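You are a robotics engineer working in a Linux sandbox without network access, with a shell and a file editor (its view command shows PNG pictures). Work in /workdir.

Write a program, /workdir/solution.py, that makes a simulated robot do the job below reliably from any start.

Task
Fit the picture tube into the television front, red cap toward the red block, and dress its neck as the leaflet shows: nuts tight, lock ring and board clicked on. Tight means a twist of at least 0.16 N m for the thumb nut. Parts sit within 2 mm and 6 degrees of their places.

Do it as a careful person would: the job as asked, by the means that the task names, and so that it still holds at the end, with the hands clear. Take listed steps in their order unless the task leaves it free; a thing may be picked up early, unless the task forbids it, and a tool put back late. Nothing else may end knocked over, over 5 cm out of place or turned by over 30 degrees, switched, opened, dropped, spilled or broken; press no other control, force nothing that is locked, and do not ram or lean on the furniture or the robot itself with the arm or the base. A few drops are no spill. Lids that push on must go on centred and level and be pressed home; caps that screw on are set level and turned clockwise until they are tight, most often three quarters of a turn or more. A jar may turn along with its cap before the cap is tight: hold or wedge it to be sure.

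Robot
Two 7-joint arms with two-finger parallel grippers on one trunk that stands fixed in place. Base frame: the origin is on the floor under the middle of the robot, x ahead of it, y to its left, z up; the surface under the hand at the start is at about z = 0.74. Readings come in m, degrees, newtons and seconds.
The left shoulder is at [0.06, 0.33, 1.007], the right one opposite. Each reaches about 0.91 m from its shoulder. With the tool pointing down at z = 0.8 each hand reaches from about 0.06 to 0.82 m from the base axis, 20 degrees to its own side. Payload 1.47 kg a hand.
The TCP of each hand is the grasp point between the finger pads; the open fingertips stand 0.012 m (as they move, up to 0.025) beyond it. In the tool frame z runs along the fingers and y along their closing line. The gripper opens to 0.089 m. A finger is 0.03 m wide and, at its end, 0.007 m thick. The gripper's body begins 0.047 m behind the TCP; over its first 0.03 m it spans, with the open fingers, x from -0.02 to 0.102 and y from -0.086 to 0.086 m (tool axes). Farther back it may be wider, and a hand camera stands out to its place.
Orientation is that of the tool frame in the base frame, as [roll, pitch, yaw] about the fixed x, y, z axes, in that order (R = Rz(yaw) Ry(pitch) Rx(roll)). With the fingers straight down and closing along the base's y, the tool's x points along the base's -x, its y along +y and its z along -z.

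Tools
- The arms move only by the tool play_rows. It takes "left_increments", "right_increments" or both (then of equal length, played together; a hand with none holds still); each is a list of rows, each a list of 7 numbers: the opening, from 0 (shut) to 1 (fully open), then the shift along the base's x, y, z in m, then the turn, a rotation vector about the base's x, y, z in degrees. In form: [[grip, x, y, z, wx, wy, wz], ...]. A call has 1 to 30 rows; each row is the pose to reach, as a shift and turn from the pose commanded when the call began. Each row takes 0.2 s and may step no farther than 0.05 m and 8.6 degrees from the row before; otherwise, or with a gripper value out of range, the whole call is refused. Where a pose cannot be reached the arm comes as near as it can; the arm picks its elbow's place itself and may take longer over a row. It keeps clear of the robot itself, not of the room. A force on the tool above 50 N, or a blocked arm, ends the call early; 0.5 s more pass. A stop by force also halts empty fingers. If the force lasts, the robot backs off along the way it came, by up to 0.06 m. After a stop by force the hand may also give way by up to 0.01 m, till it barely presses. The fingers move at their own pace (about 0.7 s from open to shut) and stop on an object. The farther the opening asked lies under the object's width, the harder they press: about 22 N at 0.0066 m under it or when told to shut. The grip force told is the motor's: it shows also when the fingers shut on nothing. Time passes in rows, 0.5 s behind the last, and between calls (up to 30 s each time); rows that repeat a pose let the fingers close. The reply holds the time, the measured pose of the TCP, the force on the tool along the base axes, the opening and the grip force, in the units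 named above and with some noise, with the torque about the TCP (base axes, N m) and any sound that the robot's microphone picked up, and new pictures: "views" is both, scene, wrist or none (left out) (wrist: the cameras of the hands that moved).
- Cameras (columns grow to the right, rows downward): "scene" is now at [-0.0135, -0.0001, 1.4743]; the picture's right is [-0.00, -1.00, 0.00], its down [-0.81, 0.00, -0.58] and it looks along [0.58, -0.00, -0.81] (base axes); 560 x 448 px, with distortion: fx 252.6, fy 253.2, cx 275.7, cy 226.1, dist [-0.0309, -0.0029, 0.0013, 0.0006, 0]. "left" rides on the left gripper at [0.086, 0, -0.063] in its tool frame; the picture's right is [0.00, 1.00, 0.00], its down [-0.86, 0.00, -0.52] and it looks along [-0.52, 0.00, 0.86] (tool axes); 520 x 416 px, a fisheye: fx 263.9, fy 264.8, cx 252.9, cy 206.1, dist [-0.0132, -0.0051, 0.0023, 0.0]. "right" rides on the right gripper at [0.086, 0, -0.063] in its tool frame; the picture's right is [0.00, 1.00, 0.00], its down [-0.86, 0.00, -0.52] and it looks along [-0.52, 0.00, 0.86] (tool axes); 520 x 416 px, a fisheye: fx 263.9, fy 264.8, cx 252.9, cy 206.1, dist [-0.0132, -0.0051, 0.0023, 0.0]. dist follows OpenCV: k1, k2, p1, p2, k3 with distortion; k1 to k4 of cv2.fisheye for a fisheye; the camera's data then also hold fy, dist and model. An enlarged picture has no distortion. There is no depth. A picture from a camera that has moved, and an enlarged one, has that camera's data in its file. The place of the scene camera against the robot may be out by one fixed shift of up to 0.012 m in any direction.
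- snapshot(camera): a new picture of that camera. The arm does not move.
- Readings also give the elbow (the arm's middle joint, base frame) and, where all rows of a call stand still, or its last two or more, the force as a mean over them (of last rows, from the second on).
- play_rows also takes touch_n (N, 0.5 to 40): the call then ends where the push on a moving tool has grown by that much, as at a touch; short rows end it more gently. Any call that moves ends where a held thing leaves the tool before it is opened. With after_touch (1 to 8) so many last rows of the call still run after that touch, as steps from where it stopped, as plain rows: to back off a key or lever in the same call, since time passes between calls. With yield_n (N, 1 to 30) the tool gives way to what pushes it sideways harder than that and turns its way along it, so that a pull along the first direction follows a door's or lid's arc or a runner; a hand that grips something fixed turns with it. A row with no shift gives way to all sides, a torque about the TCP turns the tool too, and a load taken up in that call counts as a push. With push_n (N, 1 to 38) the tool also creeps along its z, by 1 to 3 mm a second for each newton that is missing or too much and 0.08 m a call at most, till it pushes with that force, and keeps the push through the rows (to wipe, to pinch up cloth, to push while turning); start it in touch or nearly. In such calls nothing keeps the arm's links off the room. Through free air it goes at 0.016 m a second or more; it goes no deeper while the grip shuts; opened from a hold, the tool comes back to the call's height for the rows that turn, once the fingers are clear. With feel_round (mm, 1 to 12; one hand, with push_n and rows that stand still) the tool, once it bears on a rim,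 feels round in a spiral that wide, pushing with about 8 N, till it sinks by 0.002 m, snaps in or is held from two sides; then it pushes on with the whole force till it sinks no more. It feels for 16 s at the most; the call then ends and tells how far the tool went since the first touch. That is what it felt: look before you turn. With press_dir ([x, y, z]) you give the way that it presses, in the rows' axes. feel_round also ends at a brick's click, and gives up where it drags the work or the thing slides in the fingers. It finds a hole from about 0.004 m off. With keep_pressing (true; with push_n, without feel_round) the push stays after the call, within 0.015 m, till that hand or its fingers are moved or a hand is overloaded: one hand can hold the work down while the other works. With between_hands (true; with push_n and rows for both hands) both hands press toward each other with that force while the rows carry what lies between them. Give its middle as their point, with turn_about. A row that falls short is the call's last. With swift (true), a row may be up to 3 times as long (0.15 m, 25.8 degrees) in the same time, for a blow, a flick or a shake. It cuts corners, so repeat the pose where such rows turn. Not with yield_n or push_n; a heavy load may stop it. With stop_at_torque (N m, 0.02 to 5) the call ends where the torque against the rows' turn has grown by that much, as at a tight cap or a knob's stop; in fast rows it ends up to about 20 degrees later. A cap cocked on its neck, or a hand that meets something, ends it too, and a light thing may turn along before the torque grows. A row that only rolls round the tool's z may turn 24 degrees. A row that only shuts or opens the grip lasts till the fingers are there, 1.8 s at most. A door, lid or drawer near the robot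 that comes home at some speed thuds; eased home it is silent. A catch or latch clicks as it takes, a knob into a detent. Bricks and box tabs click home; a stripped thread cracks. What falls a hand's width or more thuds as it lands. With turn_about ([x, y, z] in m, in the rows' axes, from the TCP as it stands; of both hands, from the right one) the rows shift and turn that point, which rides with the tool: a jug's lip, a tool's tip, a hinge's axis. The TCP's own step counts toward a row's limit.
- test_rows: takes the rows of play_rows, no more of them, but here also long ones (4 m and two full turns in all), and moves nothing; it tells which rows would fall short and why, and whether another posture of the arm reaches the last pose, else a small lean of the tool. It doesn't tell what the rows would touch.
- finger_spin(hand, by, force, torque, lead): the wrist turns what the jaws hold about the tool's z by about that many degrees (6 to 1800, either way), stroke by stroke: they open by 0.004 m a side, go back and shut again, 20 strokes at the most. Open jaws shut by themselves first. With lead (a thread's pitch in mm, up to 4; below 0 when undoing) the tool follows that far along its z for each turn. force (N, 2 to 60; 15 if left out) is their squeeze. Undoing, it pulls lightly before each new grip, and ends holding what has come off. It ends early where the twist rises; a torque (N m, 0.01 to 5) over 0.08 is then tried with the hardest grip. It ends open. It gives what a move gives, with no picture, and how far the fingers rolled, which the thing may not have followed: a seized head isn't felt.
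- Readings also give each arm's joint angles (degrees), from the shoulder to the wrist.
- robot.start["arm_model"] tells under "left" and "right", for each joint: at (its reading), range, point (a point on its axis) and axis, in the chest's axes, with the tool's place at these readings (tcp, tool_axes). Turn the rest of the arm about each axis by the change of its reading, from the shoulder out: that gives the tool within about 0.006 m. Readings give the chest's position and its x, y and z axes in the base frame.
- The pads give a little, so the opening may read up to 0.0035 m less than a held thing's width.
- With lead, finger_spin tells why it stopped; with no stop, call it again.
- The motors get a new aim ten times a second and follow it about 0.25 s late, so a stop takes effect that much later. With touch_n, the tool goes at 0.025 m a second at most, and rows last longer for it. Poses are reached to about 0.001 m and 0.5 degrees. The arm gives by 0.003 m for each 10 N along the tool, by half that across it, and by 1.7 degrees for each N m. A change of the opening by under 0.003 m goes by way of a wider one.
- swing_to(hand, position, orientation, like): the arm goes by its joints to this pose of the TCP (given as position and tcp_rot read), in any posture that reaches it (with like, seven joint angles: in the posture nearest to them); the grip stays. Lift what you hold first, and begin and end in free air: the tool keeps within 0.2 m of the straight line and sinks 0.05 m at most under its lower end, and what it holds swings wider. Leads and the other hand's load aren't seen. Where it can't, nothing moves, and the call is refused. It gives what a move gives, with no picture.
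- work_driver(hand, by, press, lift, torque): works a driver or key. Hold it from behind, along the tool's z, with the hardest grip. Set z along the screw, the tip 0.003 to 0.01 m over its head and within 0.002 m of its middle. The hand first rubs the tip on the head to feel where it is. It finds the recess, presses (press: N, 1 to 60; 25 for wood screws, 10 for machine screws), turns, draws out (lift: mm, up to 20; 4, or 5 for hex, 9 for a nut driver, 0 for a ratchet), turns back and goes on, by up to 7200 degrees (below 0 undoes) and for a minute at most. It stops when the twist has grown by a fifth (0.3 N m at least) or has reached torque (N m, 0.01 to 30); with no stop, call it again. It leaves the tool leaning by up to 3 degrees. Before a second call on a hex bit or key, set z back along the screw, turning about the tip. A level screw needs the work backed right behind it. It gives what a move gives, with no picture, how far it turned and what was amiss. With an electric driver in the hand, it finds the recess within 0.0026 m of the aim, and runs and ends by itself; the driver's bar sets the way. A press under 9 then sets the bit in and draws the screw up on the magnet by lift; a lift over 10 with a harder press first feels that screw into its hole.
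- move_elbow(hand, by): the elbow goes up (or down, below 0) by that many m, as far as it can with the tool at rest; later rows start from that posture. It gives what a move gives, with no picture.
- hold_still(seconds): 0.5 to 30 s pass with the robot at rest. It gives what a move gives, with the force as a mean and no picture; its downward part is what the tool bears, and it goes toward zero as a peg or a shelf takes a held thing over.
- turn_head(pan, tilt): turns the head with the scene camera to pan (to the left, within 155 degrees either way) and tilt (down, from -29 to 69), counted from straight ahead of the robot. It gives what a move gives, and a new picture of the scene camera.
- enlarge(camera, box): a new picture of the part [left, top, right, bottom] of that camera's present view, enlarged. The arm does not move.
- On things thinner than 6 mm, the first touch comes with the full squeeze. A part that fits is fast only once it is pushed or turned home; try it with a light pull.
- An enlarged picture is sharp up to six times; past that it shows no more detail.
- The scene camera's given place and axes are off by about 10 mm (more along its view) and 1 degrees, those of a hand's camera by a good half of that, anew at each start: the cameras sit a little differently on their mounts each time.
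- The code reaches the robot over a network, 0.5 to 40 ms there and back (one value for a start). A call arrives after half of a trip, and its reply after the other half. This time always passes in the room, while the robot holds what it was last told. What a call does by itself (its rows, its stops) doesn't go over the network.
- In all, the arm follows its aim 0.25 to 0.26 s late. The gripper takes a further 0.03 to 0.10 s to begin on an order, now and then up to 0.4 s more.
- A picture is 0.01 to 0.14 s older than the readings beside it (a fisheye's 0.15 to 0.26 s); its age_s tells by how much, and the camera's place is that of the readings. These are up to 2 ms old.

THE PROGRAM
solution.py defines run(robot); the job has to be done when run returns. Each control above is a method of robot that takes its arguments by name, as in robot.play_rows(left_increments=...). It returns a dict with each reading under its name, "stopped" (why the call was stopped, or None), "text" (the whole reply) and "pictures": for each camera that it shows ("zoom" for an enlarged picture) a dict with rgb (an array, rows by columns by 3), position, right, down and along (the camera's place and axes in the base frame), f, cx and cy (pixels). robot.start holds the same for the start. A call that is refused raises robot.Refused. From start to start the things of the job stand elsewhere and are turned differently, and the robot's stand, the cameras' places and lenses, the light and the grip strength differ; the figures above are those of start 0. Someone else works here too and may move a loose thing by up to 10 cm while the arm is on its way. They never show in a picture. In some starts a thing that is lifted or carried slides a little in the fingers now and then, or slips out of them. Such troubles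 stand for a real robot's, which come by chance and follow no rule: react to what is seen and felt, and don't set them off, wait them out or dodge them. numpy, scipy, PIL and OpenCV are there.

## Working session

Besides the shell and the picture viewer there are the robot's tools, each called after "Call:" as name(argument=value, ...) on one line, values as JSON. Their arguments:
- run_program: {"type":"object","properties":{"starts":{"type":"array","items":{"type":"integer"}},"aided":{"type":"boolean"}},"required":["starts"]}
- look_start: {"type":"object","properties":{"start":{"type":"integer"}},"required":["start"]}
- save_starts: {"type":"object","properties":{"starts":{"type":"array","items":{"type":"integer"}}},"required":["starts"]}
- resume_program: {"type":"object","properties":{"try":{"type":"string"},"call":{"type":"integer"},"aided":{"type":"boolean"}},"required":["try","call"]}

Start 0 reads:
t: 0.0
left_position: [0.4534, 0.0926, 1.0427]
left_tcp_rot: [180.0, 0.0, -179.9]
left_force: [-0.1, -0.2, -1.0]
left_moment: [0.04, 0.04, 0.0]
left_grip_width: 0.0883
left_finger_force: 0.1
left_joint angles: [28.7, -3.8, 2.3, 108.8, 0.2, 75.1, -149.0]
left_elbow: [0.0897, 0.309, 1.3037]
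right_position: [0.3755, -0.2706, 1.0949]
right_tcp_rot: [-180.0, 0.1, 180.0]
right_force: [-0.2, 0.3, -0.2]
right_moment: [0.0, 0.02, 0.01]
right_grip_width: 0.0888
right_finger_force: 0.1
right_joint angles: [73.5, -45.3, -39.5, 122.1, -27.1, 95.2, -139.2]
right_elbow: [0.0401, -0.5131, 1.2433]
chest position: [0.0, 0.0001, 1.007]
chest axes: [[1.0, 0.0004, 0.0], [-0.0004, 1.0, 0.0], [0.0, 0.0, 1.0]]
head pan, tilt: [0.0, 54.5]
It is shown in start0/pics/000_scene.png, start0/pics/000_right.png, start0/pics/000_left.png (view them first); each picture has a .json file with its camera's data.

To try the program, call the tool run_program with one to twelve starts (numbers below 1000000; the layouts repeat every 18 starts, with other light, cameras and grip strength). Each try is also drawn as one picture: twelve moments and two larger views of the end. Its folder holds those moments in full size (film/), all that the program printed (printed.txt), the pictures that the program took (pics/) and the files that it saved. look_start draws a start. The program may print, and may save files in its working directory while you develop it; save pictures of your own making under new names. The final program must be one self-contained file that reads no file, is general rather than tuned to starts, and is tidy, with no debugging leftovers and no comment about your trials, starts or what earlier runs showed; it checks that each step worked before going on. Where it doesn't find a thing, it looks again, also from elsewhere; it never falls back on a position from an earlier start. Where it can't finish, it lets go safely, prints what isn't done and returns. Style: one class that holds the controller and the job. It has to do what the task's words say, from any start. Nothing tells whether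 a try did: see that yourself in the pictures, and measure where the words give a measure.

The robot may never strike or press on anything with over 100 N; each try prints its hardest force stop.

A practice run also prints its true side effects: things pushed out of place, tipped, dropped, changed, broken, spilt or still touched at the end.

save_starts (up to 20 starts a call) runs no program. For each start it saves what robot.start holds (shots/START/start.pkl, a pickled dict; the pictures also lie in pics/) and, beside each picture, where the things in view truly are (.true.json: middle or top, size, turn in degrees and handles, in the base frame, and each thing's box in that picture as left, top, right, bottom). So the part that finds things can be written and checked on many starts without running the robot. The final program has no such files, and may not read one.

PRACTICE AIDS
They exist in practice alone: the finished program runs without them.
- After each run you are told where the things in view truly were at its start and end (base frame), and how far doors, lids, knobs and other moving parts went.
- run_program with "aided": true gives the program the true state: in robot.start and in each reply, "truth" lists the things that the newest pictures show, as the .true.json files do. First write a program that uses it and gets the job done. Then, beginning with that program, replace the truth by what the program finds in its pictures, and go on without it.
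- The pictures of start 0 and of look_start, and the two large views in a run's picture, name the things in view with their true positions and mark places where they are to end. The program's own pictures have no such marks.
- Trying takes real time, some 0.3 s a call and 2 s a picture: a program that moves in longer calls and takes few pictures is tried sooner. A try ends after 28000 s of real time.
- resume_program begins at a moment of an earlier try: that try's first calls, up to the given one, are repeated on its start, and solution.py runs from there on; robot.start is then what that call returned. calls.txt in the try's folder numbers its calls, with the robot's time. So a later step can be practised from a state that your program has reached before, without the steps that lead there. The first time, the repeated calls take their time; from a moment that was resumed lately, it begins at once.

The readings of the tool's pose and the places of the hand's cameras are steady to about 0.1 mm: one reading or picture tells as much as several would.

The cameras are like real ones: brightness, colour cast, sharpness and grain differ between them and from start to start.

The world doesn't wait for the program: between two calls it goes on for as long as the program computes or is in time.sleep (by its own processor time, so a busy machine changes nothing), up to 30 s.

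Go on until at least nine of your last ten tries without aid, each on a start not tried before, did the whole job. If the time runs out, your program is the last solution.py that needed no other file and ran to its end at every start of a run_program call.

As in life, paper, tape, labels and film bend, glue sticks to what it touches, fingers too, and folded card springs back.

```bash
cd /workdir; ls -laR . | head -50; cat start0/pics/*.json; nproc; free -g
```

```text
.:
total 16
drwxr-xr-x  4 agent agent 4096 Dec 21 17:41 .
drwxr-xr-x 22 root  root  4096 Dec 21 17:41 ..
drwxr-xr-x  2 agent agent 4096 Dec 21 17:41 pics
drwxr-xr-x  3 agent agent 4096 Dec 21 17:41 start0

./pics:
total 8
drwxr-xr-x 2 agent agent 4096 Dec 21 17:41 .
drwxr-xr-x 4 agent agent 4096 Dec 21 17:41 ..

./start0:
total 12
drwxr-xr-x 3 agent agent 4096 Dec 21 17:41 .
drwxr-xr-x 4 agent agent 4096 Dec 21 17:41 ..
drwxr-xr-x 2 agent agent 4096 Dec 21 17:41 pics

./start0/pics:
total 944
drwxr-xr-x 2 agent agent   4096 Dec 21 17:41 .
drwxr-xr-x 3 agent agent   4096 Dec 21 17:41 ..
-rw-r--r-- 1 agent agent    269 Jan  1  1970 000_left.json
-rw-r--r-- 1 agent agent 312516 Jan  1  1970 000_left.png
-rw-r--r-- 1 agent agent    264 Jan  1  1970 000_right.json
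-rw-r--r-- 1 agent agent 291375 Jan  1  1970 000_right.png
-rw-r--r-- 1 agent agent    276 Jan  1  1970 000_scene.json
-rw-r--r-- 1 agent agent 335514 Jan  1  1970 000_scene.png
{"position": [0.367, 0.0927, 1.1066], "right": [-0.0028, 1.0, -0.0003], "down": [0.8562, 0.0026, 0.5167], "along": [0.5167, 0.0012, -0.8562], "f": 263.9, "cx": 252.9, "cy": 206.1, "fy": 264.8, "dist": [-0.0132, -0.0051, 0.0023, 0.0], "model": "fisheye", "age_s": 0.158}{"position": [0.2893, -0.2714, 1.1578], "right": [-0.0016, 1.0, -0.001], "down": [0.8555, 0.002, 0.518], "along": [0.518, 0.0, -0.8555], "f": 263.9, "cx": 252.9, "cy": 206.1, "fy": 264.8, "dist": [-0.0132, -0.0051, 0.0023, 0.0], "model": "fisheye", "age_s": 0.203}{"position": [-0.0135, -0.0001, 1.4743], "right": [-0.0003, -1.0, 0.0], "down": [-0.8136, 0.0003, -0.5814], "along": [0.5814, -0.0002, -0.8136], "f": 252.6, "cx": 275.7, "cy": 226.1, "fy": 253.2, "dist": [-0.0309, -0.0029, 0.0013, 0.0006, 0], "model": "radial", "age_s": 0.05}2
               total        used        free      shared  buff/cache   available
Mem:               3           0           3           0           0           3
Swap:              0           0           0
```

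View /workdir/start0/pics/000_scene.png

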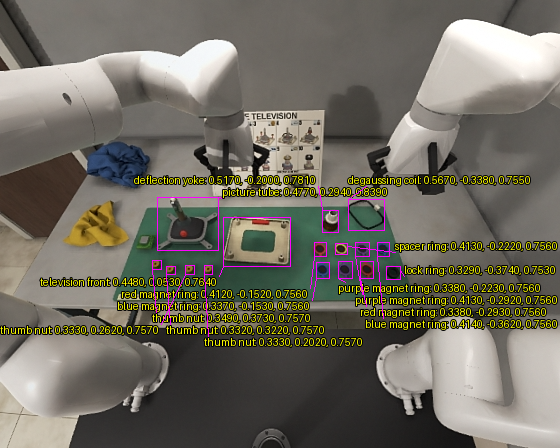

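View /workdir/start0/pics/000_right.png

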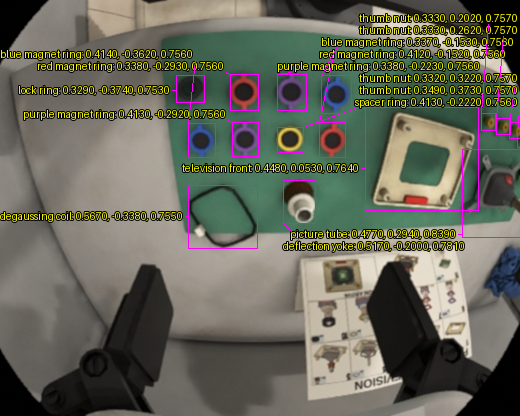

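View /workdir/start0/pics/000_left.png

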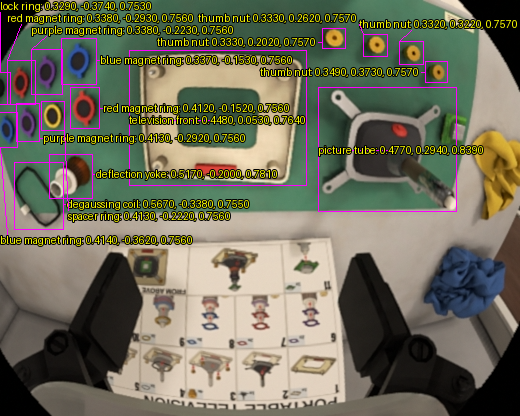

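Call:
save_starts(starts=[0,1,2,3,4,5,6,7,8,9,10,11,12,13,14,15,16,17])

```text
shots/0: start.pkl, pics/000_scene.true.json, pics/000_right.true.json, pics/000_left.true.json
shots/1: start.pkl, pics/000_scene.true.json, pics/000_right.true.json, pics/000_left.true.json
shots/2: start.pkl, pics/000_scene.true.json, pics/000_right.true.json, pics/000_left.true.json
shots/3: start.pkl, pics/000_scene.true.json, pics/000_right.true.json, pics/000_left.true.json
shots/4: start.pkl, pics/000_scene.true.json, pics/000_right.true.json, pics/000_left.true.json
shots/5: start.pkl, pics/000_scene.true.json, pics/000_right.true.json, pics/000_left.true.json
shots/6: start.pkl, pics/000_scene.true.json, pics/000_right.true.json, pics/000_left.true.json
shots/7: start.pkl, pics/000_scene.true.json, pics/000_right.true.json, pics/000_left.true.json
shots/8: start.pkl, pics/000_scene.true.json, pics/000_right.true.json, pics/000_left.true.json
shots/9: start.pkl, pics/000_scene.true.json, pics/000_right.true.json, pics/000_left.true.json
shots/10: start.pkl, pics/000_scene.true.json, pics/000_right.true.json, pics/000_left.true.json
shots/11: start.pkl, pics/000_scene.true.json, pics/000_right.true.json, pics/000_left.true.json
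shots/12: start.pkl, pics/000_scene.true.json, pics/000_right.true.json, pics/000_left.true.json
shots/13: start.pkl, pics/000_scene.true.json, pics/000_right.true.json, pics/000_left.true.json
shots/14: start.pkl, pics/000_scene.true.json, pics/000_right.true.json, pics/000_left.true.json
shots/15: start.pkl, pics/000_scene.true.json, pics/000_right.true.json, pics/000_left.true.json
shots/16: start.pkl, pics/000_scene.true.json, pics/000_right.true.json, pics/000_left.true.json
shots/17: start.pkl, pics/000_scene.true.json, pics/000_right.true.json, pics/000_left.true.json
```

Call:
look_start(start=1)

```text
t: 0.0
left_position: [0.4862, 0.0978, 1.0173]
left_tcp_rot: [-180.0, 0.0, -180.0]
left_force: [1.4, 1.0, -0.3]
left_moment: [-0.05, -0.03, -0.01]
left_grip_width: 0.0889
left_finger_force: 0.1
left_joint angles: [19.2, 1.5, 9.5, 106.9, -0.3, 71.6, -151.2]
left_elbow: [0.1154, 0.3029, 1.2993]
right_position: [0.3818, -0.2619, 1.0941]
right_tcp_rot: [-180.0, 0.1, -180.0]
right_force: [0.1, 0.0, -0.4]
right_moment: [-0.01, 0.02, 0.01]
right_grip_width: 0.0887
right_finger_force: 0.1
right_joint angles: [74.3, -43.5, -40.2, 121.3, -26.5, 94.0, -139.2]
right_elbow: [0.0446, -0.507, 1.2468]
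chest position: [0.0001, 0.0001, 1.0071]
chest axes: [[1.0, 0.0004, 0.0], [-0.0004, 1.0, 0.0], [0.0, 0.0, 1.0]]
head pan, tilt: [0.1, 49.8]
pictures: runs/002_start1/pics/000_scene.png, runs/002_start1/pics/000_right.png, runs/002_start1/pics/000_left.png
```

```bash
cd /workdir; cat shots/0/pics/000_scene.true.json; echo; python3 -c "
import pickle
s=pickle.load(open('shots/0/start.pkl','rb'))
for k,v in s.items():
    if k=='pictures':
        for c,p in v.items(): print(c,{a:(b if a!='rgb' else b.shape) for a,b in p.items()})
    else: print(k,repr(v))
"; python3 --version; python3 -c "import cv2,scipy,numpy;print(cv2.__version__,scipy.__version__,numpy.__version__)"; pip list 2>/dev/null
```

```text
{"time_s": 0.0, "things": [{"name": "television front", "centre": [0.448, 0.053, 0.764], "size": [0.21, 0.175, 0.035], "yaw": 86.0, "tilt": 0, "foot_top_z": [0.747, 0.782], "box": [223, 217, 290, 266]}, {"name": "picture tube", "centre": [0.477, 0.294, 0.839], "size": [0.183, 0.151, 0.185], "yaw": -89.0, "tilt": 0, "foot_top_z": [0.747, 0.932], "box": [157, 197, 218, 250]}, {"name": "degaussing coil", "centre": [0.567, -0.338, 0.755], "size": [0.13, 0.109, 0.019], "yaw": -153.0, "tilt": 0, "foot_top_z": [0.746, 0.765], "box": [348, 199, 384, 230]}, {"name": "deflection yoke", "centre": [0.517, -0.2, 0.781], "size": [0.057, 0.057, 0.068], "yaw": 149.0, "tilt": 0, "foot_top_z": [0.747, 0.815], "box": [322, 210, 338, 232]}, {"name": "purple magnet ring", "centre": [0.338, -0.223, 0.756], "size": [0.055, 0.041, 0.003], "yaw": 1.0, "tilt": 0, "foot_top_z": [0.755, 0.758], "box": [338, 261, 352, 278]}, {"name": "purple magnet ring", "centre": [0.413, -0.292, 0.756], "size": [0.055, 0.041, 0.003], "yaw": 1.0, "tilt": 0, "foot_top_z": [0.755, 0.758], "box": [355, 242, 369, 256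]}, {"name": "red magnet ring", "centre": [0.412, -0.152, 0.756], "size": [0.055, 0.041, 0.003], "yaw": 1.0, "tilt": 0, "foot_top_z": [0.755, 0.758], "box": [314, 242, 326, 256]}, {"name": "red magnet ring", "centre": [0.338, -0.293, 0.756], "size": [0.055, 0.041, 0.003], "yaw": 1.0, "tilt": 0, "foot_top_z": [0.755, 0.758], "box": [360, 261, 373, 278]}, {"name": "blue magnet ring", "centre": [0.414, -0.362, 0.756], "size": [0.055, 0.041, 0.003], "yaw": 1.0, "tilt": 0, "foot_top_z": [0.755, 0.758], "box": [377, 242, 389, 256]}, {"name": "blue magnet ring", "centre": [0.337, -0.153, 0.756], "size": [0.055, 0.041, 0.003], "yaw": 1.0, "tilt": 0, "foot_top_z": [0.755, 0.758], "box": [316, 262, 329, 278]}, {"name": "spacer ring", "centre": [0.413, -0.222, 0.756], "size": [0.039, 0.039, 0.003], "yaw": -89.0, "tilt": 0, "foot_top_z": [0.755, 0.758], "box": [335, 243, 347, 254]}, {"name": "thumb nut", "centre": [0.349, 0.373, 0.757], "size": [0.023, 0.023, 0.02], "yaw": 25.0, "tilt": 0, "foot_top_z": [0.747, 0.767], "box": [152, 260, 161, 269]}, {"name": "thumb nut", "centre": [0.332, 0.322, 0.757], "size": [0.023, 0.023, 0.02], "yaw": -89.0, "tilt": 0, "foot_top_z": [0.747, 0.767], "box": [166, 266, 175, 274]}, {"name": "thumb nut", "centre": [0.333, 0.262, 0.757], "size": [0.023, 0.023, 0.02], "yaw": -89.0, "tilt": 0, "foot_top_z": [0.747, 0.767], "box": [185, 265, 194, 274]}, {"name": "thumb nut", "centre": [0.333, 0.202, 0.757], "size": [0.023, 0.023, 0.02], "yaw": -89.0, "tilt": 0, "foot_top_z": [0.747, 0.767], "box": [204, 265, 212, 274]}, {"name": "lock ring", "centre": [0.329, -0.374, 0.753], "size": [0.038, 0.038, 0.013], "yaw": 170.0, "tilt": 0, "foot_top_z": [0.747, 0.76], "box": [386, 266, 400, 279]}]}
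stopped None
text 't: 0.0\nleft_position: [0.4534, 0.0926, 1.0427]\nleft_tcp_rot: [180.0, 0.0, -179.9]\nleft_force: [-0.1, -0.2, -1.0]\nleft_moment: [0.04, 0.04, 0.0]\nleft_grip_width: 0.0883\nleft_finger_force: 0.1\nleft_joint angles: [28.7, -3.8, 2.3, 108.8, 0.2, 75.1, -149.0]\nleft_elbow: [0.0897, 0.309, 1.3037]\nright_position: [0.3755, -0.2706, 1.0949]\nright_tcp_rot: [-180.0, 0.1, 180.0]\nright_force: [-0.2, 0.3, -0.2]\nright_moment: [0.0, 0.02, 0.01]\nright_grip_width: 0.0888\nright_finger_force: 0.1\nright_joint angles: [73.5, -45.3, -39.5, 122.1, -27.1, 95.2, -139.2]\nright_elbow: [0.0401, -0.5131, 1.2433]\nchest position: [0.0, 0.0001, 1.007]\nchest axes: [[1.0, 0.0004, 0.0], [-0.0004, 1.0, 0.0], [0.0, 0.0, 1.0]]\nhead pan, tilt: [0.0, 54.5]'
t 0.0
left_position [0.4534, 0.0926, 1.0427]
left_tcp_rot [180.0, 0.0, -179.9]
left_force [-0.1, -0.2, -1.0]
left_moment [0.04, 0.04, 0.0]
left_grip_width 0.0883
left_finger_force 0.1
left_joint angles [28.7, -3.8, 2.3, 108.8, 0.2, 75.1, -149.0]
left_elbow [0.0897, 0.309, 1.3037]
right_position [0.3755, -0.2706, 1.0949]
right_tcp_rot [-180.0, 0.1, 180.0]
right_force [-0.2, 0.3, -0.2]
right_moment [0.0, 0.02, 0.01]
right_grip_width 0.0888
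right_finger_force 0.1
right_joint angles [73.5, -45.3, -39.5, 122.1, -27.1, 95.2, -139.2]
right_elbow [0.0401, -0.5131, 1.2433]
chest position [0.0, 0.0001, 1.007]
chest axes [[1.0, 0.0004, 0.0], [-0.0004, 1.0, 0.0], [0.0, 0.0, 1.0]]
head pan, tilt [0.0, 54.5]
scene {'position': array([-1.3500e-02, -1.0000e-04,  1.4743e+00]), 'right': array([-3.e-04, -1.e+00,  0.e+00]), 'down': array([-8.136e-01,  3.000e-04, -5.814e-01]), 'along': array([ 5.814e-01, -2.000e-04, -8.136e-01]), 'f': 252.6, 'cx': 275.7, 'cy': 226.1, 'fy': 253.2, 'dist': array([-0.0309, -0.0029,  0.0013,  0.0006,  0.    ]), 'model': 'radial', 'age_s': 0.05, 'rgb': (448, 560, 3)}
right {'position': array([ 0.2893, -0.2714,  1.1578]), 'right': array([-0.0016,  1.    , -0.001 ]), 'down': array([0.8555, 0.002 , 0.518 ]), 'along': array([ 0.518 ,  0.    , -0.8555]), 'f': 263.9, 'cx': 252.9, 'cy': 206.1, 'fy': 264.8, 'dist': array([-0.0132, -0.0051,  0.0023,  0.    ]), 'model': 'fisheye', 'age_s': 0.203, 'rgb': (416, 520, 3)}
left {'position': array([0.367 , 0.0927, 1.1066]), 'right': array([-2.8e-03,  1.0e+00, -3.0e-04]), 'down': array([0.8562, 0.0026, 0.5167]), 'along': array([ 0.5167,  0.0012, -0.8562]), 'f': 263.9, 'cx': 252.9, 'cy': 206.1, 'fy': 264.8, 'dist': array([-0.0132, -0.0051,  0.0023,  0.    ]), 'model': 'fisheye', 'age_s': 0.158, 'rgb': (416, 520, 3)}
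arm_model {'left': {'at': [28.75, -3.84, 2.3, 108.77, 0.16, 75.06, -148.97], 'range': [[-175.0, 175.0], [-116.0, 118.0], [-175.0, 175.0], [-3.0, 181.0], [-175.0, 175.0], [-95.0, 178.0], [-175.0, 175.0]], 'point': [[0.06, 0.33, 0.0], [0.06, 0.33, 0.0], [0.0428, 0.3394, 0.2923], [0.0877, 0.3124, 0.2959], [0.3884, 0.1315, 0.2825], [0.3884, 0.1315, 0.2825], [0.4535, 0.0924, 0.1855]], 'axis': [[0.0, 0.0, -1.0], [0.4809, 0.8768, 0.0], [0.0587, -0.0322, -0.9978], [0.5156, 0.8568, 0.0027], [-0.8282, 0.4976, 0.2578], [0.515, 0.8572, 0.0001], [0.0, -0.0001, 1.0]], 'slides': [False, False, False, False, False, False, False], 'tcp': [0.4535, 0.0924, 0.0357], 'tool_axes': [[-1.0, -0.0005, 0.0], [-0.0005, 1.0, 0.0001], [0.0, 0.0001, -1.0]]}, 'right': {'at': [73.46, -45.33, -39.48, 122.11, -27.08, 95.19, -139.25], 'range': [[-175.0, 175.0], [-116.0, 118.0], [-175.0, 175.0], [-3.0, 181.0], [-175.0, 175.0], [-95.0, 178.0], [-175.0, 175.0]], 'point': [[0.06, -0.33, 0.0], [0.06, -0.33, 0.0], [0.0007, -0.5297, 0.206], [0.0408, -0.5119, 0.2348], [0.3175, -0.3202, 0.3348], [0.3175, -0.3202, 0.3348], [0.3752, -0.2707, 0.2379]], 'axis': [[0.0, 0.0, 1.0], [-0.9586, 0.2847, 0.0], [-0.2025, -0.6817, 0.703], [-0.6127, 0.6482, 0.4521], [0.7547, 0.6497, 0.0912], [-0.6523, 0.758, -0.0014], [0.0015, -0.0006, -1.0]], 'slides': [False, False, False, False, False, False, False], 'tcp': [0.3754, -0.2708, 0.0881], 'tool_axes': [[-1.0, 0.0006, -0.0015], [0.0006, 1.0, -0.0006], [0.0015, -0.0006, -1.0]]}}
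Python 3.13.15
4.12.0 1.16.1 2.3.5
```

```bash
cd /workdir; python3 -c "
from PIL import Image
for g in range(3):
    W=Image.new('RGB',(560*3,448*2))
    for i in range(6):
        W.paste(Image.open(f'shots/{g*6+i}/pics/000_scene.png'),((i%3)*560,(i//3)*448))
    W.save(f'pics/scenes{g}.png')
"
```

```text
(no output)
```

View /workdir/pics/scenes0.png

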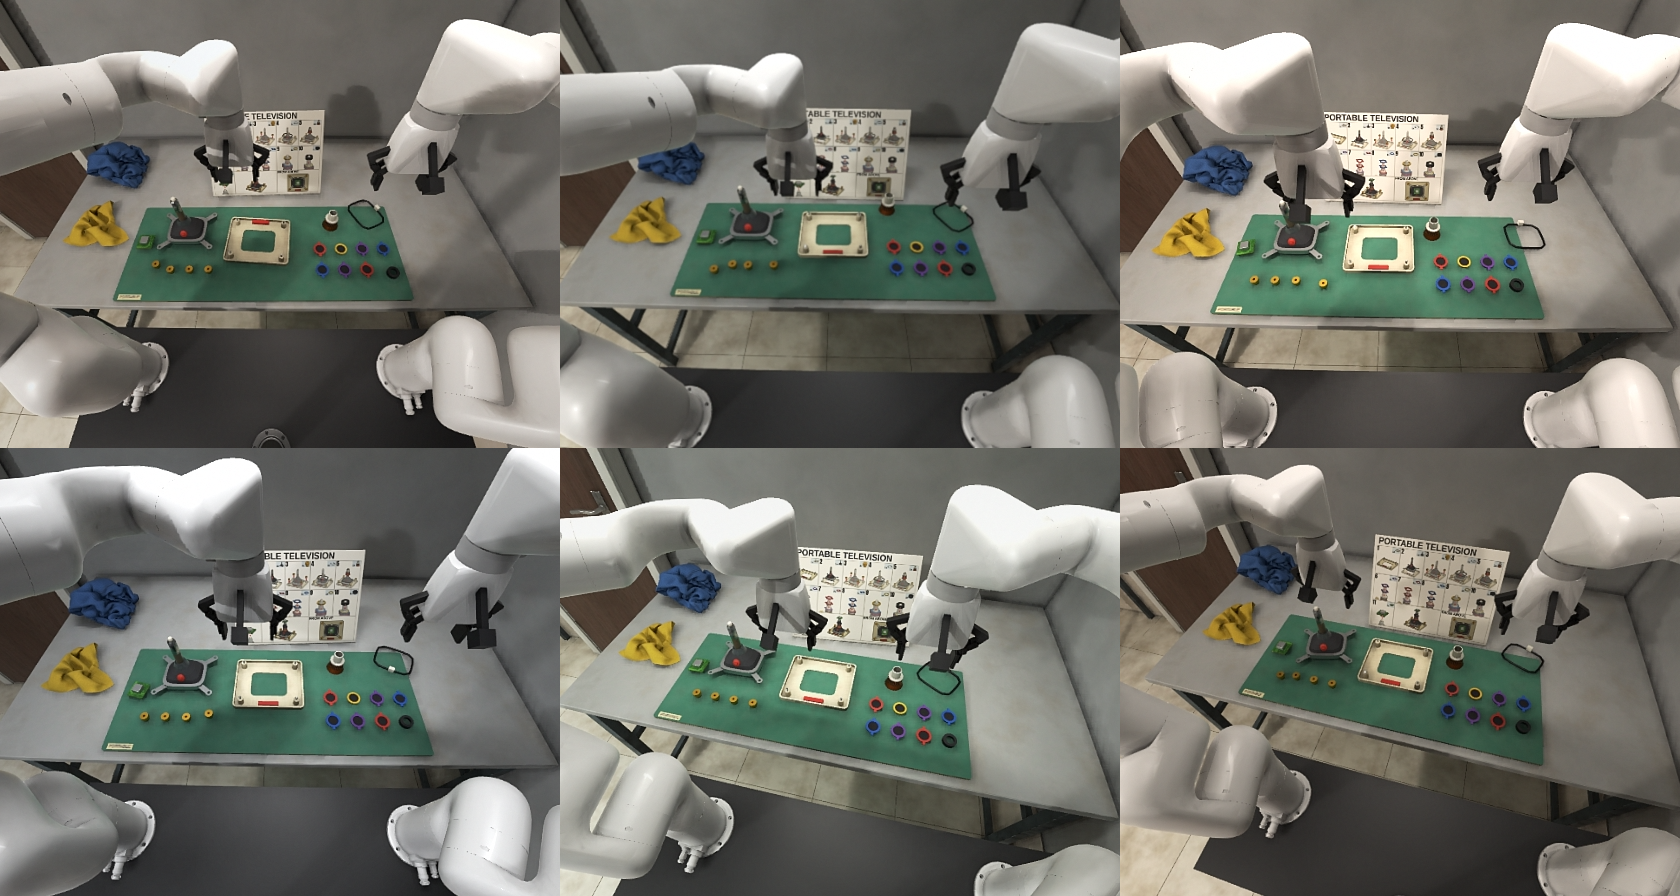

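View /workdir/pics/scenes1.png

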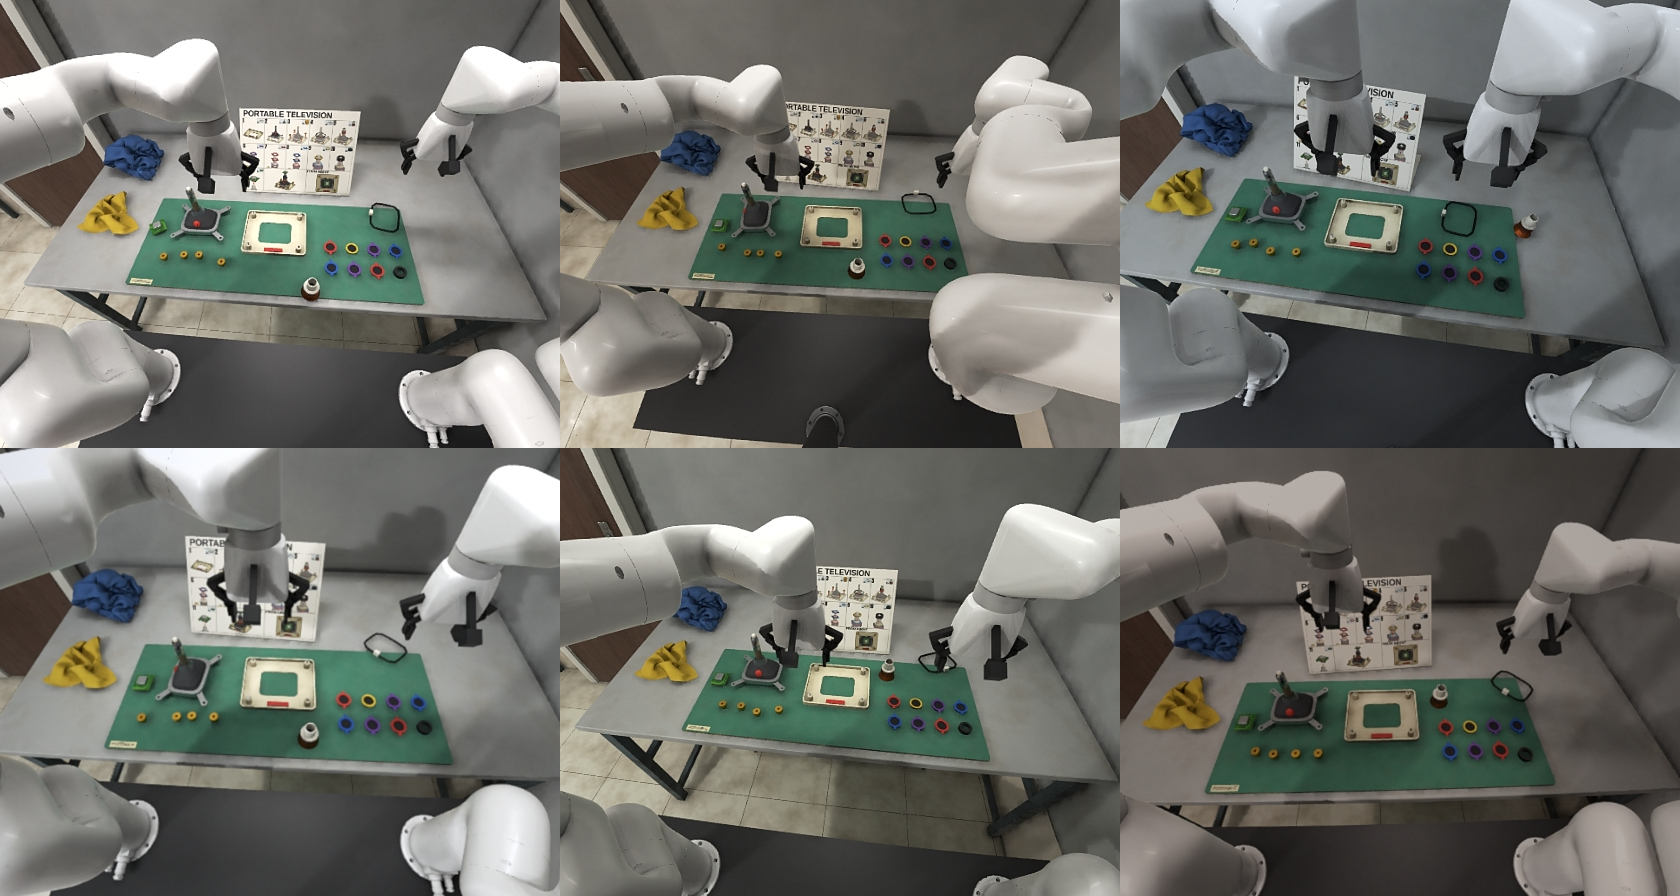

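View /workdir/pics/scenes2.png

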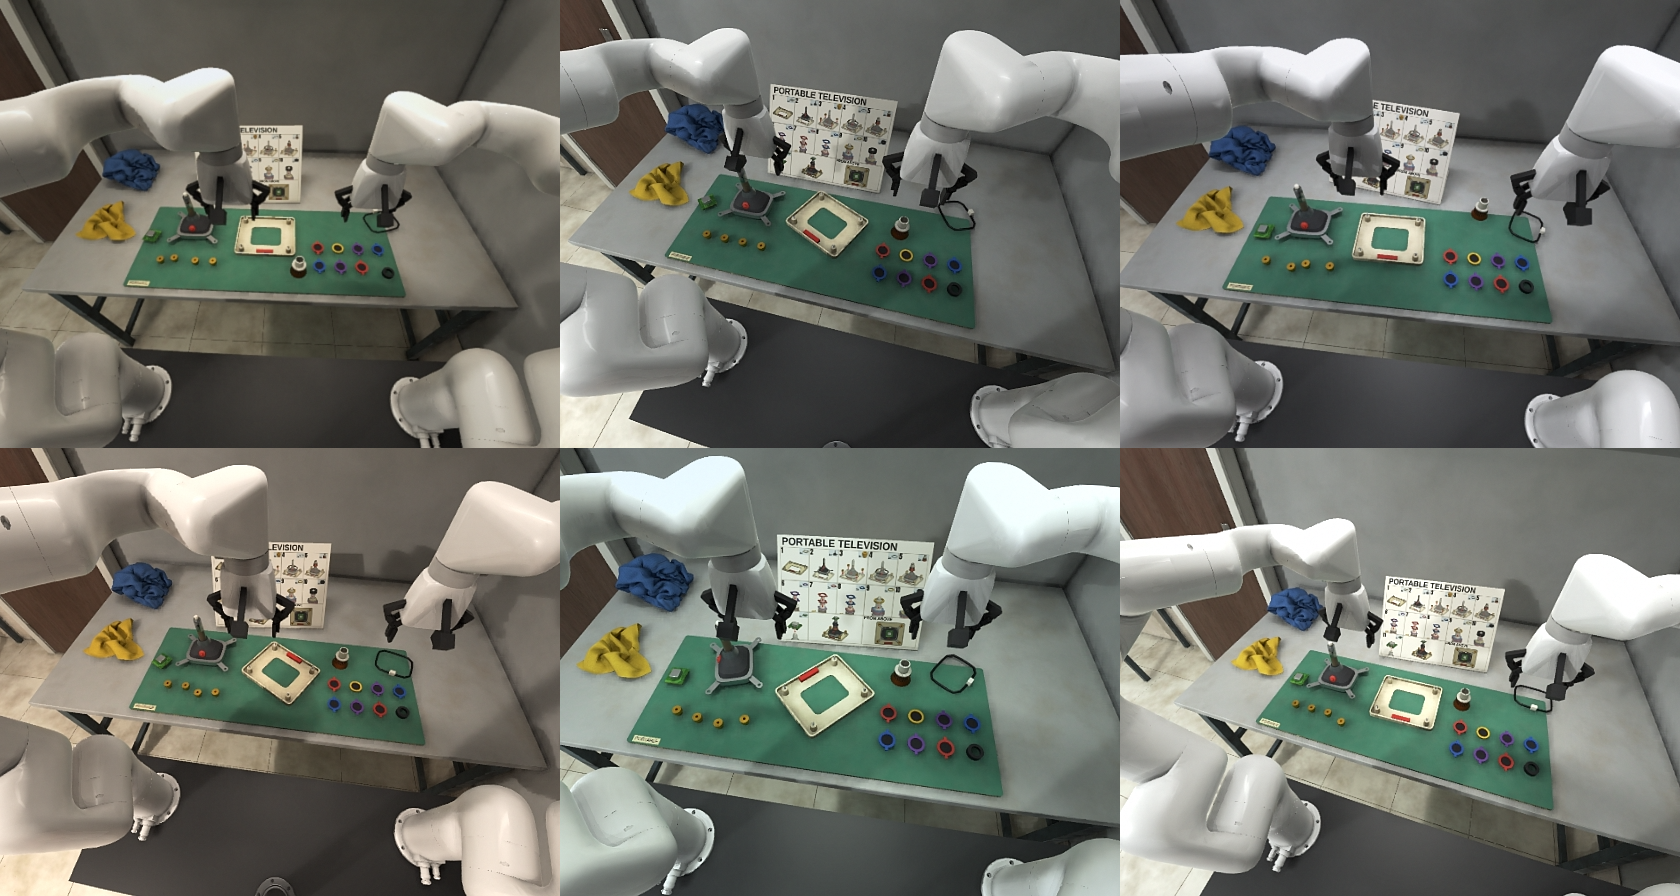

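```bash
cd /workdir; python3 -c "
import json,pickle
for s in range(18):
    st=pickle.load(open(f'shots/{s}/start.pkl','rb'))
    seen={}
    for c in ['scene','left','right']:
        for t in json.load(open(f'shots/{s}/pics/000_{c}.true.json'))['things']:
            seen[(t['name'],tuple(t['centre']))]=t
    print(s,st['left_position'],st['right_position'],st['head pan, tilt'],st['chest position'])
    print('   ','; '.join(f\"{k[0].replace(' magnet ring','')[:9]} {k[1][0]:.3f},{k[1][1]:.3f},{t['yaw']:.0f}\" for k,t in sorted(seen.items())))
    if s<2: print(set((k[0],tuple(t['size']),tuple(t['foot_top_z'])) for k,t in seen.items()))
"
```

```text
0 [0.4534, 0.0926, 1.0427] [0.3755, -0.2706, 1.0949] [0.0, 54.5] [0.0, 0.0001, 1.007]
    blue 0.337,-0.153,1; blue 0.414,-0.362,1; deflectio 0.517,-0.200,149; degaussin 0.567,-0.338,-153; lock ring 0.329,-0.374,170; picture t 0.477,0.294,-89; purple 0.338,-0.223,1; purple 0.413,-0.292,1; red 0.338,-0.293,1; red 0.412,-0.152,1; spacer ri 0.413,-0.222,-89; televisio 0.448,0.053,86; thumb nut 0.332,0.322,-89; thumb nut 0.333,0.202,-89; thumb nut 0.333,0.262,-89; thumb nut 0.349,0.373,25
{('picture tube', (0.183, 0.151, 0.185), (0.747, 0.932)), ('spacer ring', (0.039, 0.039, 0.003), (0.755, 0.758)), ('deflection yoke', (0.057, 0.057, 0.068), (0.747, 0.815)), ('red magnet ring', (0.055, 0.041, 0.003), (0.755, 0.758)), ('lock ring', (0.038, 0.038, 0.013), (0.747, 0.76)), ('thumb nut', (0.023, 0.023, 0.02), (0.747, 0.767)), ('television front', (0.21, 0.175, 0.035), (0.747, 0.782)), ('degaussing coil', (0.13, 0.109, 0.019), (0.746, 0.765)), ('blue magnet ring', (0.055, 0.041, 0.003), (0.755, 0.758)), ('purple magnet ring', (0.055, 0.041, 0.003), (0.755, 0.758))}
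1 [0.4862, 0.0978, 1.0173] [0.3818, -0.2619, 1.0941] [0.1, 49.8] [0.0001, 0.0001, 1.0071]
    blue 0.440,-0.170,0; blue 0.515,-0.380,0; deflectio 0.679,-0.166,174; degaussin 0.651,-0.388,-147; lock ring 0.440,-0.380,-90; picture t 0.585,0.275,-90; purple 0.440,-0.240,0; purple 0.515,-0.310,0; red 0.440,-0.310,0; red 0.515,-0.170,0; spacer ri 0.515,-0.240,-90; televisio 0.565,0.015,-90; thumb nut 0.423,0.355,41; thumb nut 0.438,0.259,-81; thumb nut 0.440,0.185,-90; thumb nut 0.440,0.305,-90
{('picture tube', (0.183, 0.151, 0.185), (0.747, 0.932)), ('spacer ring', (0.039, 0.039, 0.003), (0.755, 0.758)), ('deflection yoke', (0.057, 0.057, 0.068), (0.747, 0.815)), ('red magnet ring', (0.055, 0.041, 0.003), (0.755, 0.758)), ('lock ring', (0.038, 0.038, 0.013), (0.747, 0.76)), ('thumb nut', (0.023, 0.023, 0.02), (0.747, 0.767)), ('television front', (0.21, 0.175, 0.035), (0.747, 0.782)), ('degaussing coil', (0.13, 0.109, 0.019), (0.746, 0.765)), ('blue magnet ring', (0.055, 0.041, 0.003), (0.755, 0.758)), ('purple magnet ring', (0.055, 0.041, 0.003), (0.755, 0.758))}
2 [0.3607, 0.1523, 1.0916] [0.4072, -0.2199, 1.094] [0.4, 49.4] [0.0003, -0.0001, 1.007]
    blue 0.390,-0.120,0; blue 0.465,-0.330,0; deflectio 0.577,-0.102,71; degaussin 0.574,-0.403,-88; lock ring 0.390,-0.330,-90; picture t 0.535,0.325,-90; purple 0.390,-0.190,0; purple 0.465,-0.260,0; red 0.390,-0.260,0; red 0.465,-0.120,0; spacer ri 0.465,-0.190,-90; televisio 0.515,0.065,-90; thumb nut 0.382,0.216,-24; thumb nut 0.390,0.295,-90; thumb nut 0.390,0.355,-90; thumb nut 0.390,0.415,-90
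3 [0.388, 0.0512, 1.0567] [0.3555, -0.2963, 1.0939] [-0.2, 54.7] [-0.0002, 0.0001, 1.007]
    blue 0.340,-0.170,0; blue 0.415,-0.380,0; deflectio 0.535,-0.200,-90; degaussin 0.567,-0.400,65; lock ring 0.340,-0.380,-90; picture t 0.485,0.275,-90; purple 0.340,-0.240,0; purple 0.415,-0.310,0; red 0.340,-0.310,0; red 0.415,-0.170,0; spacer ri 0.415,-0.240,-90; televisio 0.465,0.015,-90; thumb nut 0.340,0.245,-90; thumb nut 0.340,0.305,-90; thumb nut 0.340,0.365,-90; thumb nut 0.352,0.183,-63
4 [0.4149, 0.2053, 1.0248] [0.3827, -0.0821, 1.0745] [11.6, 51.9] [0.0, -0.0002, 1.0071]
    blue 0.390,-0.012,0; blue 0.466,-0.222,0; deflectio 0.561,-0.058,45; degaussin 0.613,-0.198,-123; lock ring 0.391,-0.222,-90; picture t 0.534,0.433,-90; purple 0.391,-0.082,0; purple 0.466,-0.152,0; red 0.391,-0.152,0; red 0.465,-0.012,0; spacer ri 0.466,-0.082,-90; televisio 0.515,0.173,-90; thumb nut 0.388,0.463,-90; thumb nut 0.388,0.523,-90; thumb nut 0.389,0.343,-90; thumb nut 0.389,0.403,-90
5 [0.478, 0.3224, 1.0198] [0.4418, -0.1375, 1.0575] [15.0, 54.9] [-0.0, 0.0, 1.0068]
    blue 0.390,-0.020,0; blue 0.465,-0.230,0; deflectio 0.574,-0.015,-54; degaussin 0.650,-0.230,-117; lock ring 0.390,-0.230,-90; picture t 0.527,0.407,-76; purple 0.390,-0.090,0; purple 0.465,-0.160,0; red 0.390,-0.160,0; red 0.465,-0.020,0; spacer ri 0.465,-0.090,-90; televisio 0.515,0.165,-90; thumb nut 0.381,0.505,-68; thumb nut 0.390,0.335,-90; thumb nut 0.390,0.395,-90; thumb nut 0.390,0.455,-90
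6 [0.4305, 0.1703, 1.0573] [0.5622, -0.3342, 1.0154] [5.4, 53.5] [-0.0001, -0.0001, 1.0072]
    blue 0.390,-0.120,0; blue 0.465,-0.330,0; deflectio 0.311,-0.056,-117; degaussin 0.611,-0.320,-13; lock ring 0.390,-0.330,-90; picture t 0.535,0.325,-90; purple 0.390,-0.190,0; purple 0.465,-0.260,0; red 0.390,-0.260,0; red 0.465,-0.120,0; spacer ri 0.465,-0.190,-90; televisio 0.515,0.065,-90; thumb nut 0.383,0.223,-80; thumb nut 0.390,0.415,-90; thumb nut 0.400,0.350,-157; thumb nut 0.403,0.301,156
7 [0.4396, 0.1445, 0.9961] [0.4319, -0.3141, 1.0321] [3.3, 56.0] [0.0003, -0.0, 1.0071]
    blue 0.340,-0.170,0; blue 0.415,-0.380,0; deflectio 0.300,-0.072,29; degaussin 0.595,-0.313,-84; lock ring 0.340,-0.380,-90; picture t 0.488,0.290,-175; purple 0.340,-0.240,0; purple 0.415,-0.310,0; red 0.340,-0.310,0; red 0.415,-0.170,0; spacer ri 0.415,-0.240,-90; televisio 0.465,0.015,-90; thumb nut 0.339,0.288,-134; thumb nut 0.340,0.185,-90; thumb nut 0.340,0.245,-90; thumb nut 0.356,0.380,-26
8 [0.3605, 0.1533, 1.0939] [0.3791, -0.0982, 1.0887] [8.1, 54.1] [0.0001, -0.0001, 1.0072]
    blue 0.340,-0.020,0; blue 0.416,-0.229,0; deflectio 0.522,-0.314,128; degaussin 0.536,-0.114,-9; lock ring 0.328,-0.229,-168; picture t 0.484,0.426,-90; purple 0.340,-0.090,0; purple 0.415,-0.159,0; red 0.340,-0.160,0; red 0.415,-0.019,0; spacer ri 0.415,-0.089,-90; televisio 0.465,0.166,-90; thumb nut 0.332,0.408,76; thumb nut 0.339,0.335,-90; thumb nut 0.339,0.515,-90; thumb nut 0.351,0.466,-40
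9 [0.3885, 0.0488, 1.0939] [0.3993, -0.2889, 1.0521] [2.2, 55.8] [-0.0001, 0.0002, 1.007]
    blue 0.340,-0.170,0; blue 0.415,-0.380,0; deflectio 0.296,-0.069,15; degaussin 0.623,-0.323,45; lock ring 0.340,-0.380,-90; picture t 0.467,0.277,175; purple 0.340,-0.240,0; purple 0.415,-0.310,0; red 0.340,-0.310,0; red 0.415,-0.170,0; spacer ri 0.415,-0.240,-90; televisio 0.465,0.015,-90; thumb nut 0.328,0.381,-127; thumb nut 0.336,0.286,127; thumb nut 0.340,0.185,-90; thumb nut 0.340,0.245,-90
10 [0.4448, 0.1277, 1.0415] [0.4159, -0.2027, 1.0821] [6.5, 47.9] [0.0, 0.0, 1.0071]
    blue 0.490,-0.120,0; blue 0.565,-0.330,0; deflectio 0.684,-0.100,124; degaussin 0.770,-0.288,115; lock ring 0.490,-0.330,-90; picture t 0.635,0.325,-90; purple 0.490,-0.190,0; purple 0.565,-0.260,0; red 0.490,-0.260,0; red 0.565,-0.120,0; spacer ri 0.565,-0.190,-90; televisio 0.615,0.065,-90; thumb nut 0.474,0.300,-30; thumb nut 0.490,0.235,-90; thumb nut 0.490,0.355,-90; thumb nut 0.490,0.415,-90
11 [0.4866, 0.0969, 1.0782] [0.487, -0.3323, 1.0027] [-0.7, 49.1] [0.0002, -0.0001, 1.007]
    blue 0.337,-0.164,0; blue 0.413,-0.374,0; deflectio 0.511,-0.157,-46; degaussin 0.568,-0.405,45; lock ring 0.324,-0.370,147; picture t 0.480,0.281,-90; purple 0.337,-0.234,0; purple 0.413,-0.304,0; red 0.338,-0.304,0; red 0.412,-0.164,0; spacer ri 0.412,-0.234,-90; televisio 0.461,0.021,-90; thumb nut 0.335,0.251,-90; thumb nut 0.335,0.311,-90; thumb nut 0.336,0.191,-90; thumb nut 0.344,0.362,105
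12 [0.3732, 0.1184, 1.0702] [0.4189, -0.1965, 1.0252] [2.6, 50.3] [-0.0, 0.0002, 1.007]
    blue 0.440,-0.120,0; blue 0.515,-0.330,0; deflectio 0.424,-0.051,-97; degaussin 0.657,-0.375,-72; lock ring 0.423,-0.344,23; picture t 0.585,0.325,-90; purple 0.440,-0.190,0; purple 0.515,-0.260,0; red 0.440,-0.260,0; red 0.515,-0.120,0; spacer ri 0.515,-0.190,-90; televisio 0.565,0.065,-90; thumb nut 0.440,0.235,-90; thumb nut 0.440,0.295,-90; thumb nut 0.440,0.415,-90; thumb nut 0.448,0.369,75
13 [0.4264, 0.3181, 1.009] [0.3875, -0.0553, 1.0509] [14.8, 54.9] [-0.0001, -0.0001, 1.0071]
    blue 0.340,-0.020,0; blue 0.415,-0.230,0; deflectio 0.498,-0.064,-156; degaussin 0.615,-0.244,-158; lock ring 0.340,-0.230,-90; picture t 0.485,0.425,-90; purple 0.340,-0.090,0; purple 0.415,-0.160,0; red 0.340,-0.160,0; red 0.415,-0.020,0; spacer ri 0.415,-0.090,-90; televisio 0.479,0.168,-116; thumb nut 0.340,0.335,-90; thumb nut 0.340,0.395,-90; thumb nut 0.340,0.455,-90; thumb nut 0.340,0.515,-90
14 [0.4441, 0.1299, 1.0324] [0.3926, -0.2451, 1.0604] [5.1, 51.7] [0.0, -0.0, 1.0071]
    blue 0.385,-0.110,0; blue 0.460,-0.320,0; deflectio 0.644,-0.212,96; degaussin 0.609,-0.364,157; lock ring 0.385,-0.320,-90; picture t 0.530,0.335,-90; purple 0.385,-0.180,0; purple 0.460,-0.250,0; red 0.385,-0.250,0; red 0.460,-0.110,0; spacer ri 0.460,-0.180,-90; televisio 0.510,0.075,-90; thumb nut 0.371,0.344,0; thumb nut 0.384,0.425,-90; thumb nut 0.385,0.234,-33; thumb nut 0.385,0.305,-90
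15 [0.3748, 0.113, 1.0674] [0.4006, -0.2321, 1.062] [7.7, 55.4] [0.0001, -0.0, 1.0072]
    blue 0.390,-0.120,0; blue 0.465,-0.330,0; deflectio 0.563,-0.142,-166; degaussin 0.582,-0.330,73; lock ring 0.390,-0.330,-90; picture t 0.535,0.325,-90; purple 0.390,-0.190,0; purple 0.465,-0.260,0; red 0.390,-0.260,0; red 0.465,-0.120,0; spacer ri 0.465,-0.190,-90; televisio 0.495,0.059,58; thumb nut 0.370,0.308,-125; thumb nut 0.379,0.253,-35; thumb nut 0.390,0.355,-90; thumb nut 0.390,0.415,-90
16 [0.4069, 0.2206, 1.0287] [0.4446, -0.1287, 1.0284] [8.7, 53.0] [0.0001, -0.0002, 1.007]
    blue 0.340,-0.070,0; blue 0.415,-0.280,0; deflectio 0.535,-0.100,-90; degaussin 0.572,-0.249,145; lock ring 0.340,-0.280,-90; picture t 0.501,0.364,-162; purple 0.340,-0.140,0; purple 0.415,-0.210,0; red 0.340,-0.210,0; red 0.415,-0.070,0; spacer ri 0.415,-0.140,-90; televisio 0.452,0.101,135; thumb nut 0.320,0.346,152; thumb nut 0.328,0.405,-150; thumb nut 0.340,0.285,-90; thumb nut 0.340,0.465,-90
17 [0.4709, 0.3132, 1.0224] [0.4402, -0.1433, 1.022] [18.2, 47.5] [-0.0001, 0.0, 1.0071]
    blue 0.382,-0.015,0; blue 0.457,-0.226,0; deflectio 0.553,-0.009,28; degaussin 0.646,-0.240,86; lock ring 0.382,-0.225,-90; picture t 0.527,0.429,-90; purple 0.382,-0.085,0; purple 0.457,-0.156,0; red 0.382,-0.155,0; red 0.457,-0.016,0; spacer ri 0.457,-0.086,-90; televisio 0.507,0.169,-90; thumb nut 0.363,0.344,-142; thumb nut 0.382,0.400,-90; thumb nut 0.382,0.460,-90; thumb nut 0.382,0.520,-90
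```

```bash
cd /workdir; cat > solution.py <<'E'
import numpy as np
def run(robot):
    print([k for k in dir(robot) if not k.startswith('_')])
    r=robot.enlarge(camera='scene',box=[240,80,400,208])
    print(r['text']); print({k:v for k,v in r['pictures']['zoom'].items() if k!='rgb'}, r['pictures']['zoom']['rgb'].shape)
    for box in ([250,95,330,159],[315,100,395,164],[245,135,325,199],[305,140,385,204]):
        robot.enlarge(camera='scene',box=box)
    for box in ([140,150,250,238],[225,175,325,255],[310,185,430,281]):
        robot.enlarge(camera='scene',box=box)
    print(robot.start['truth'])
E
```

```text
(no output)
```

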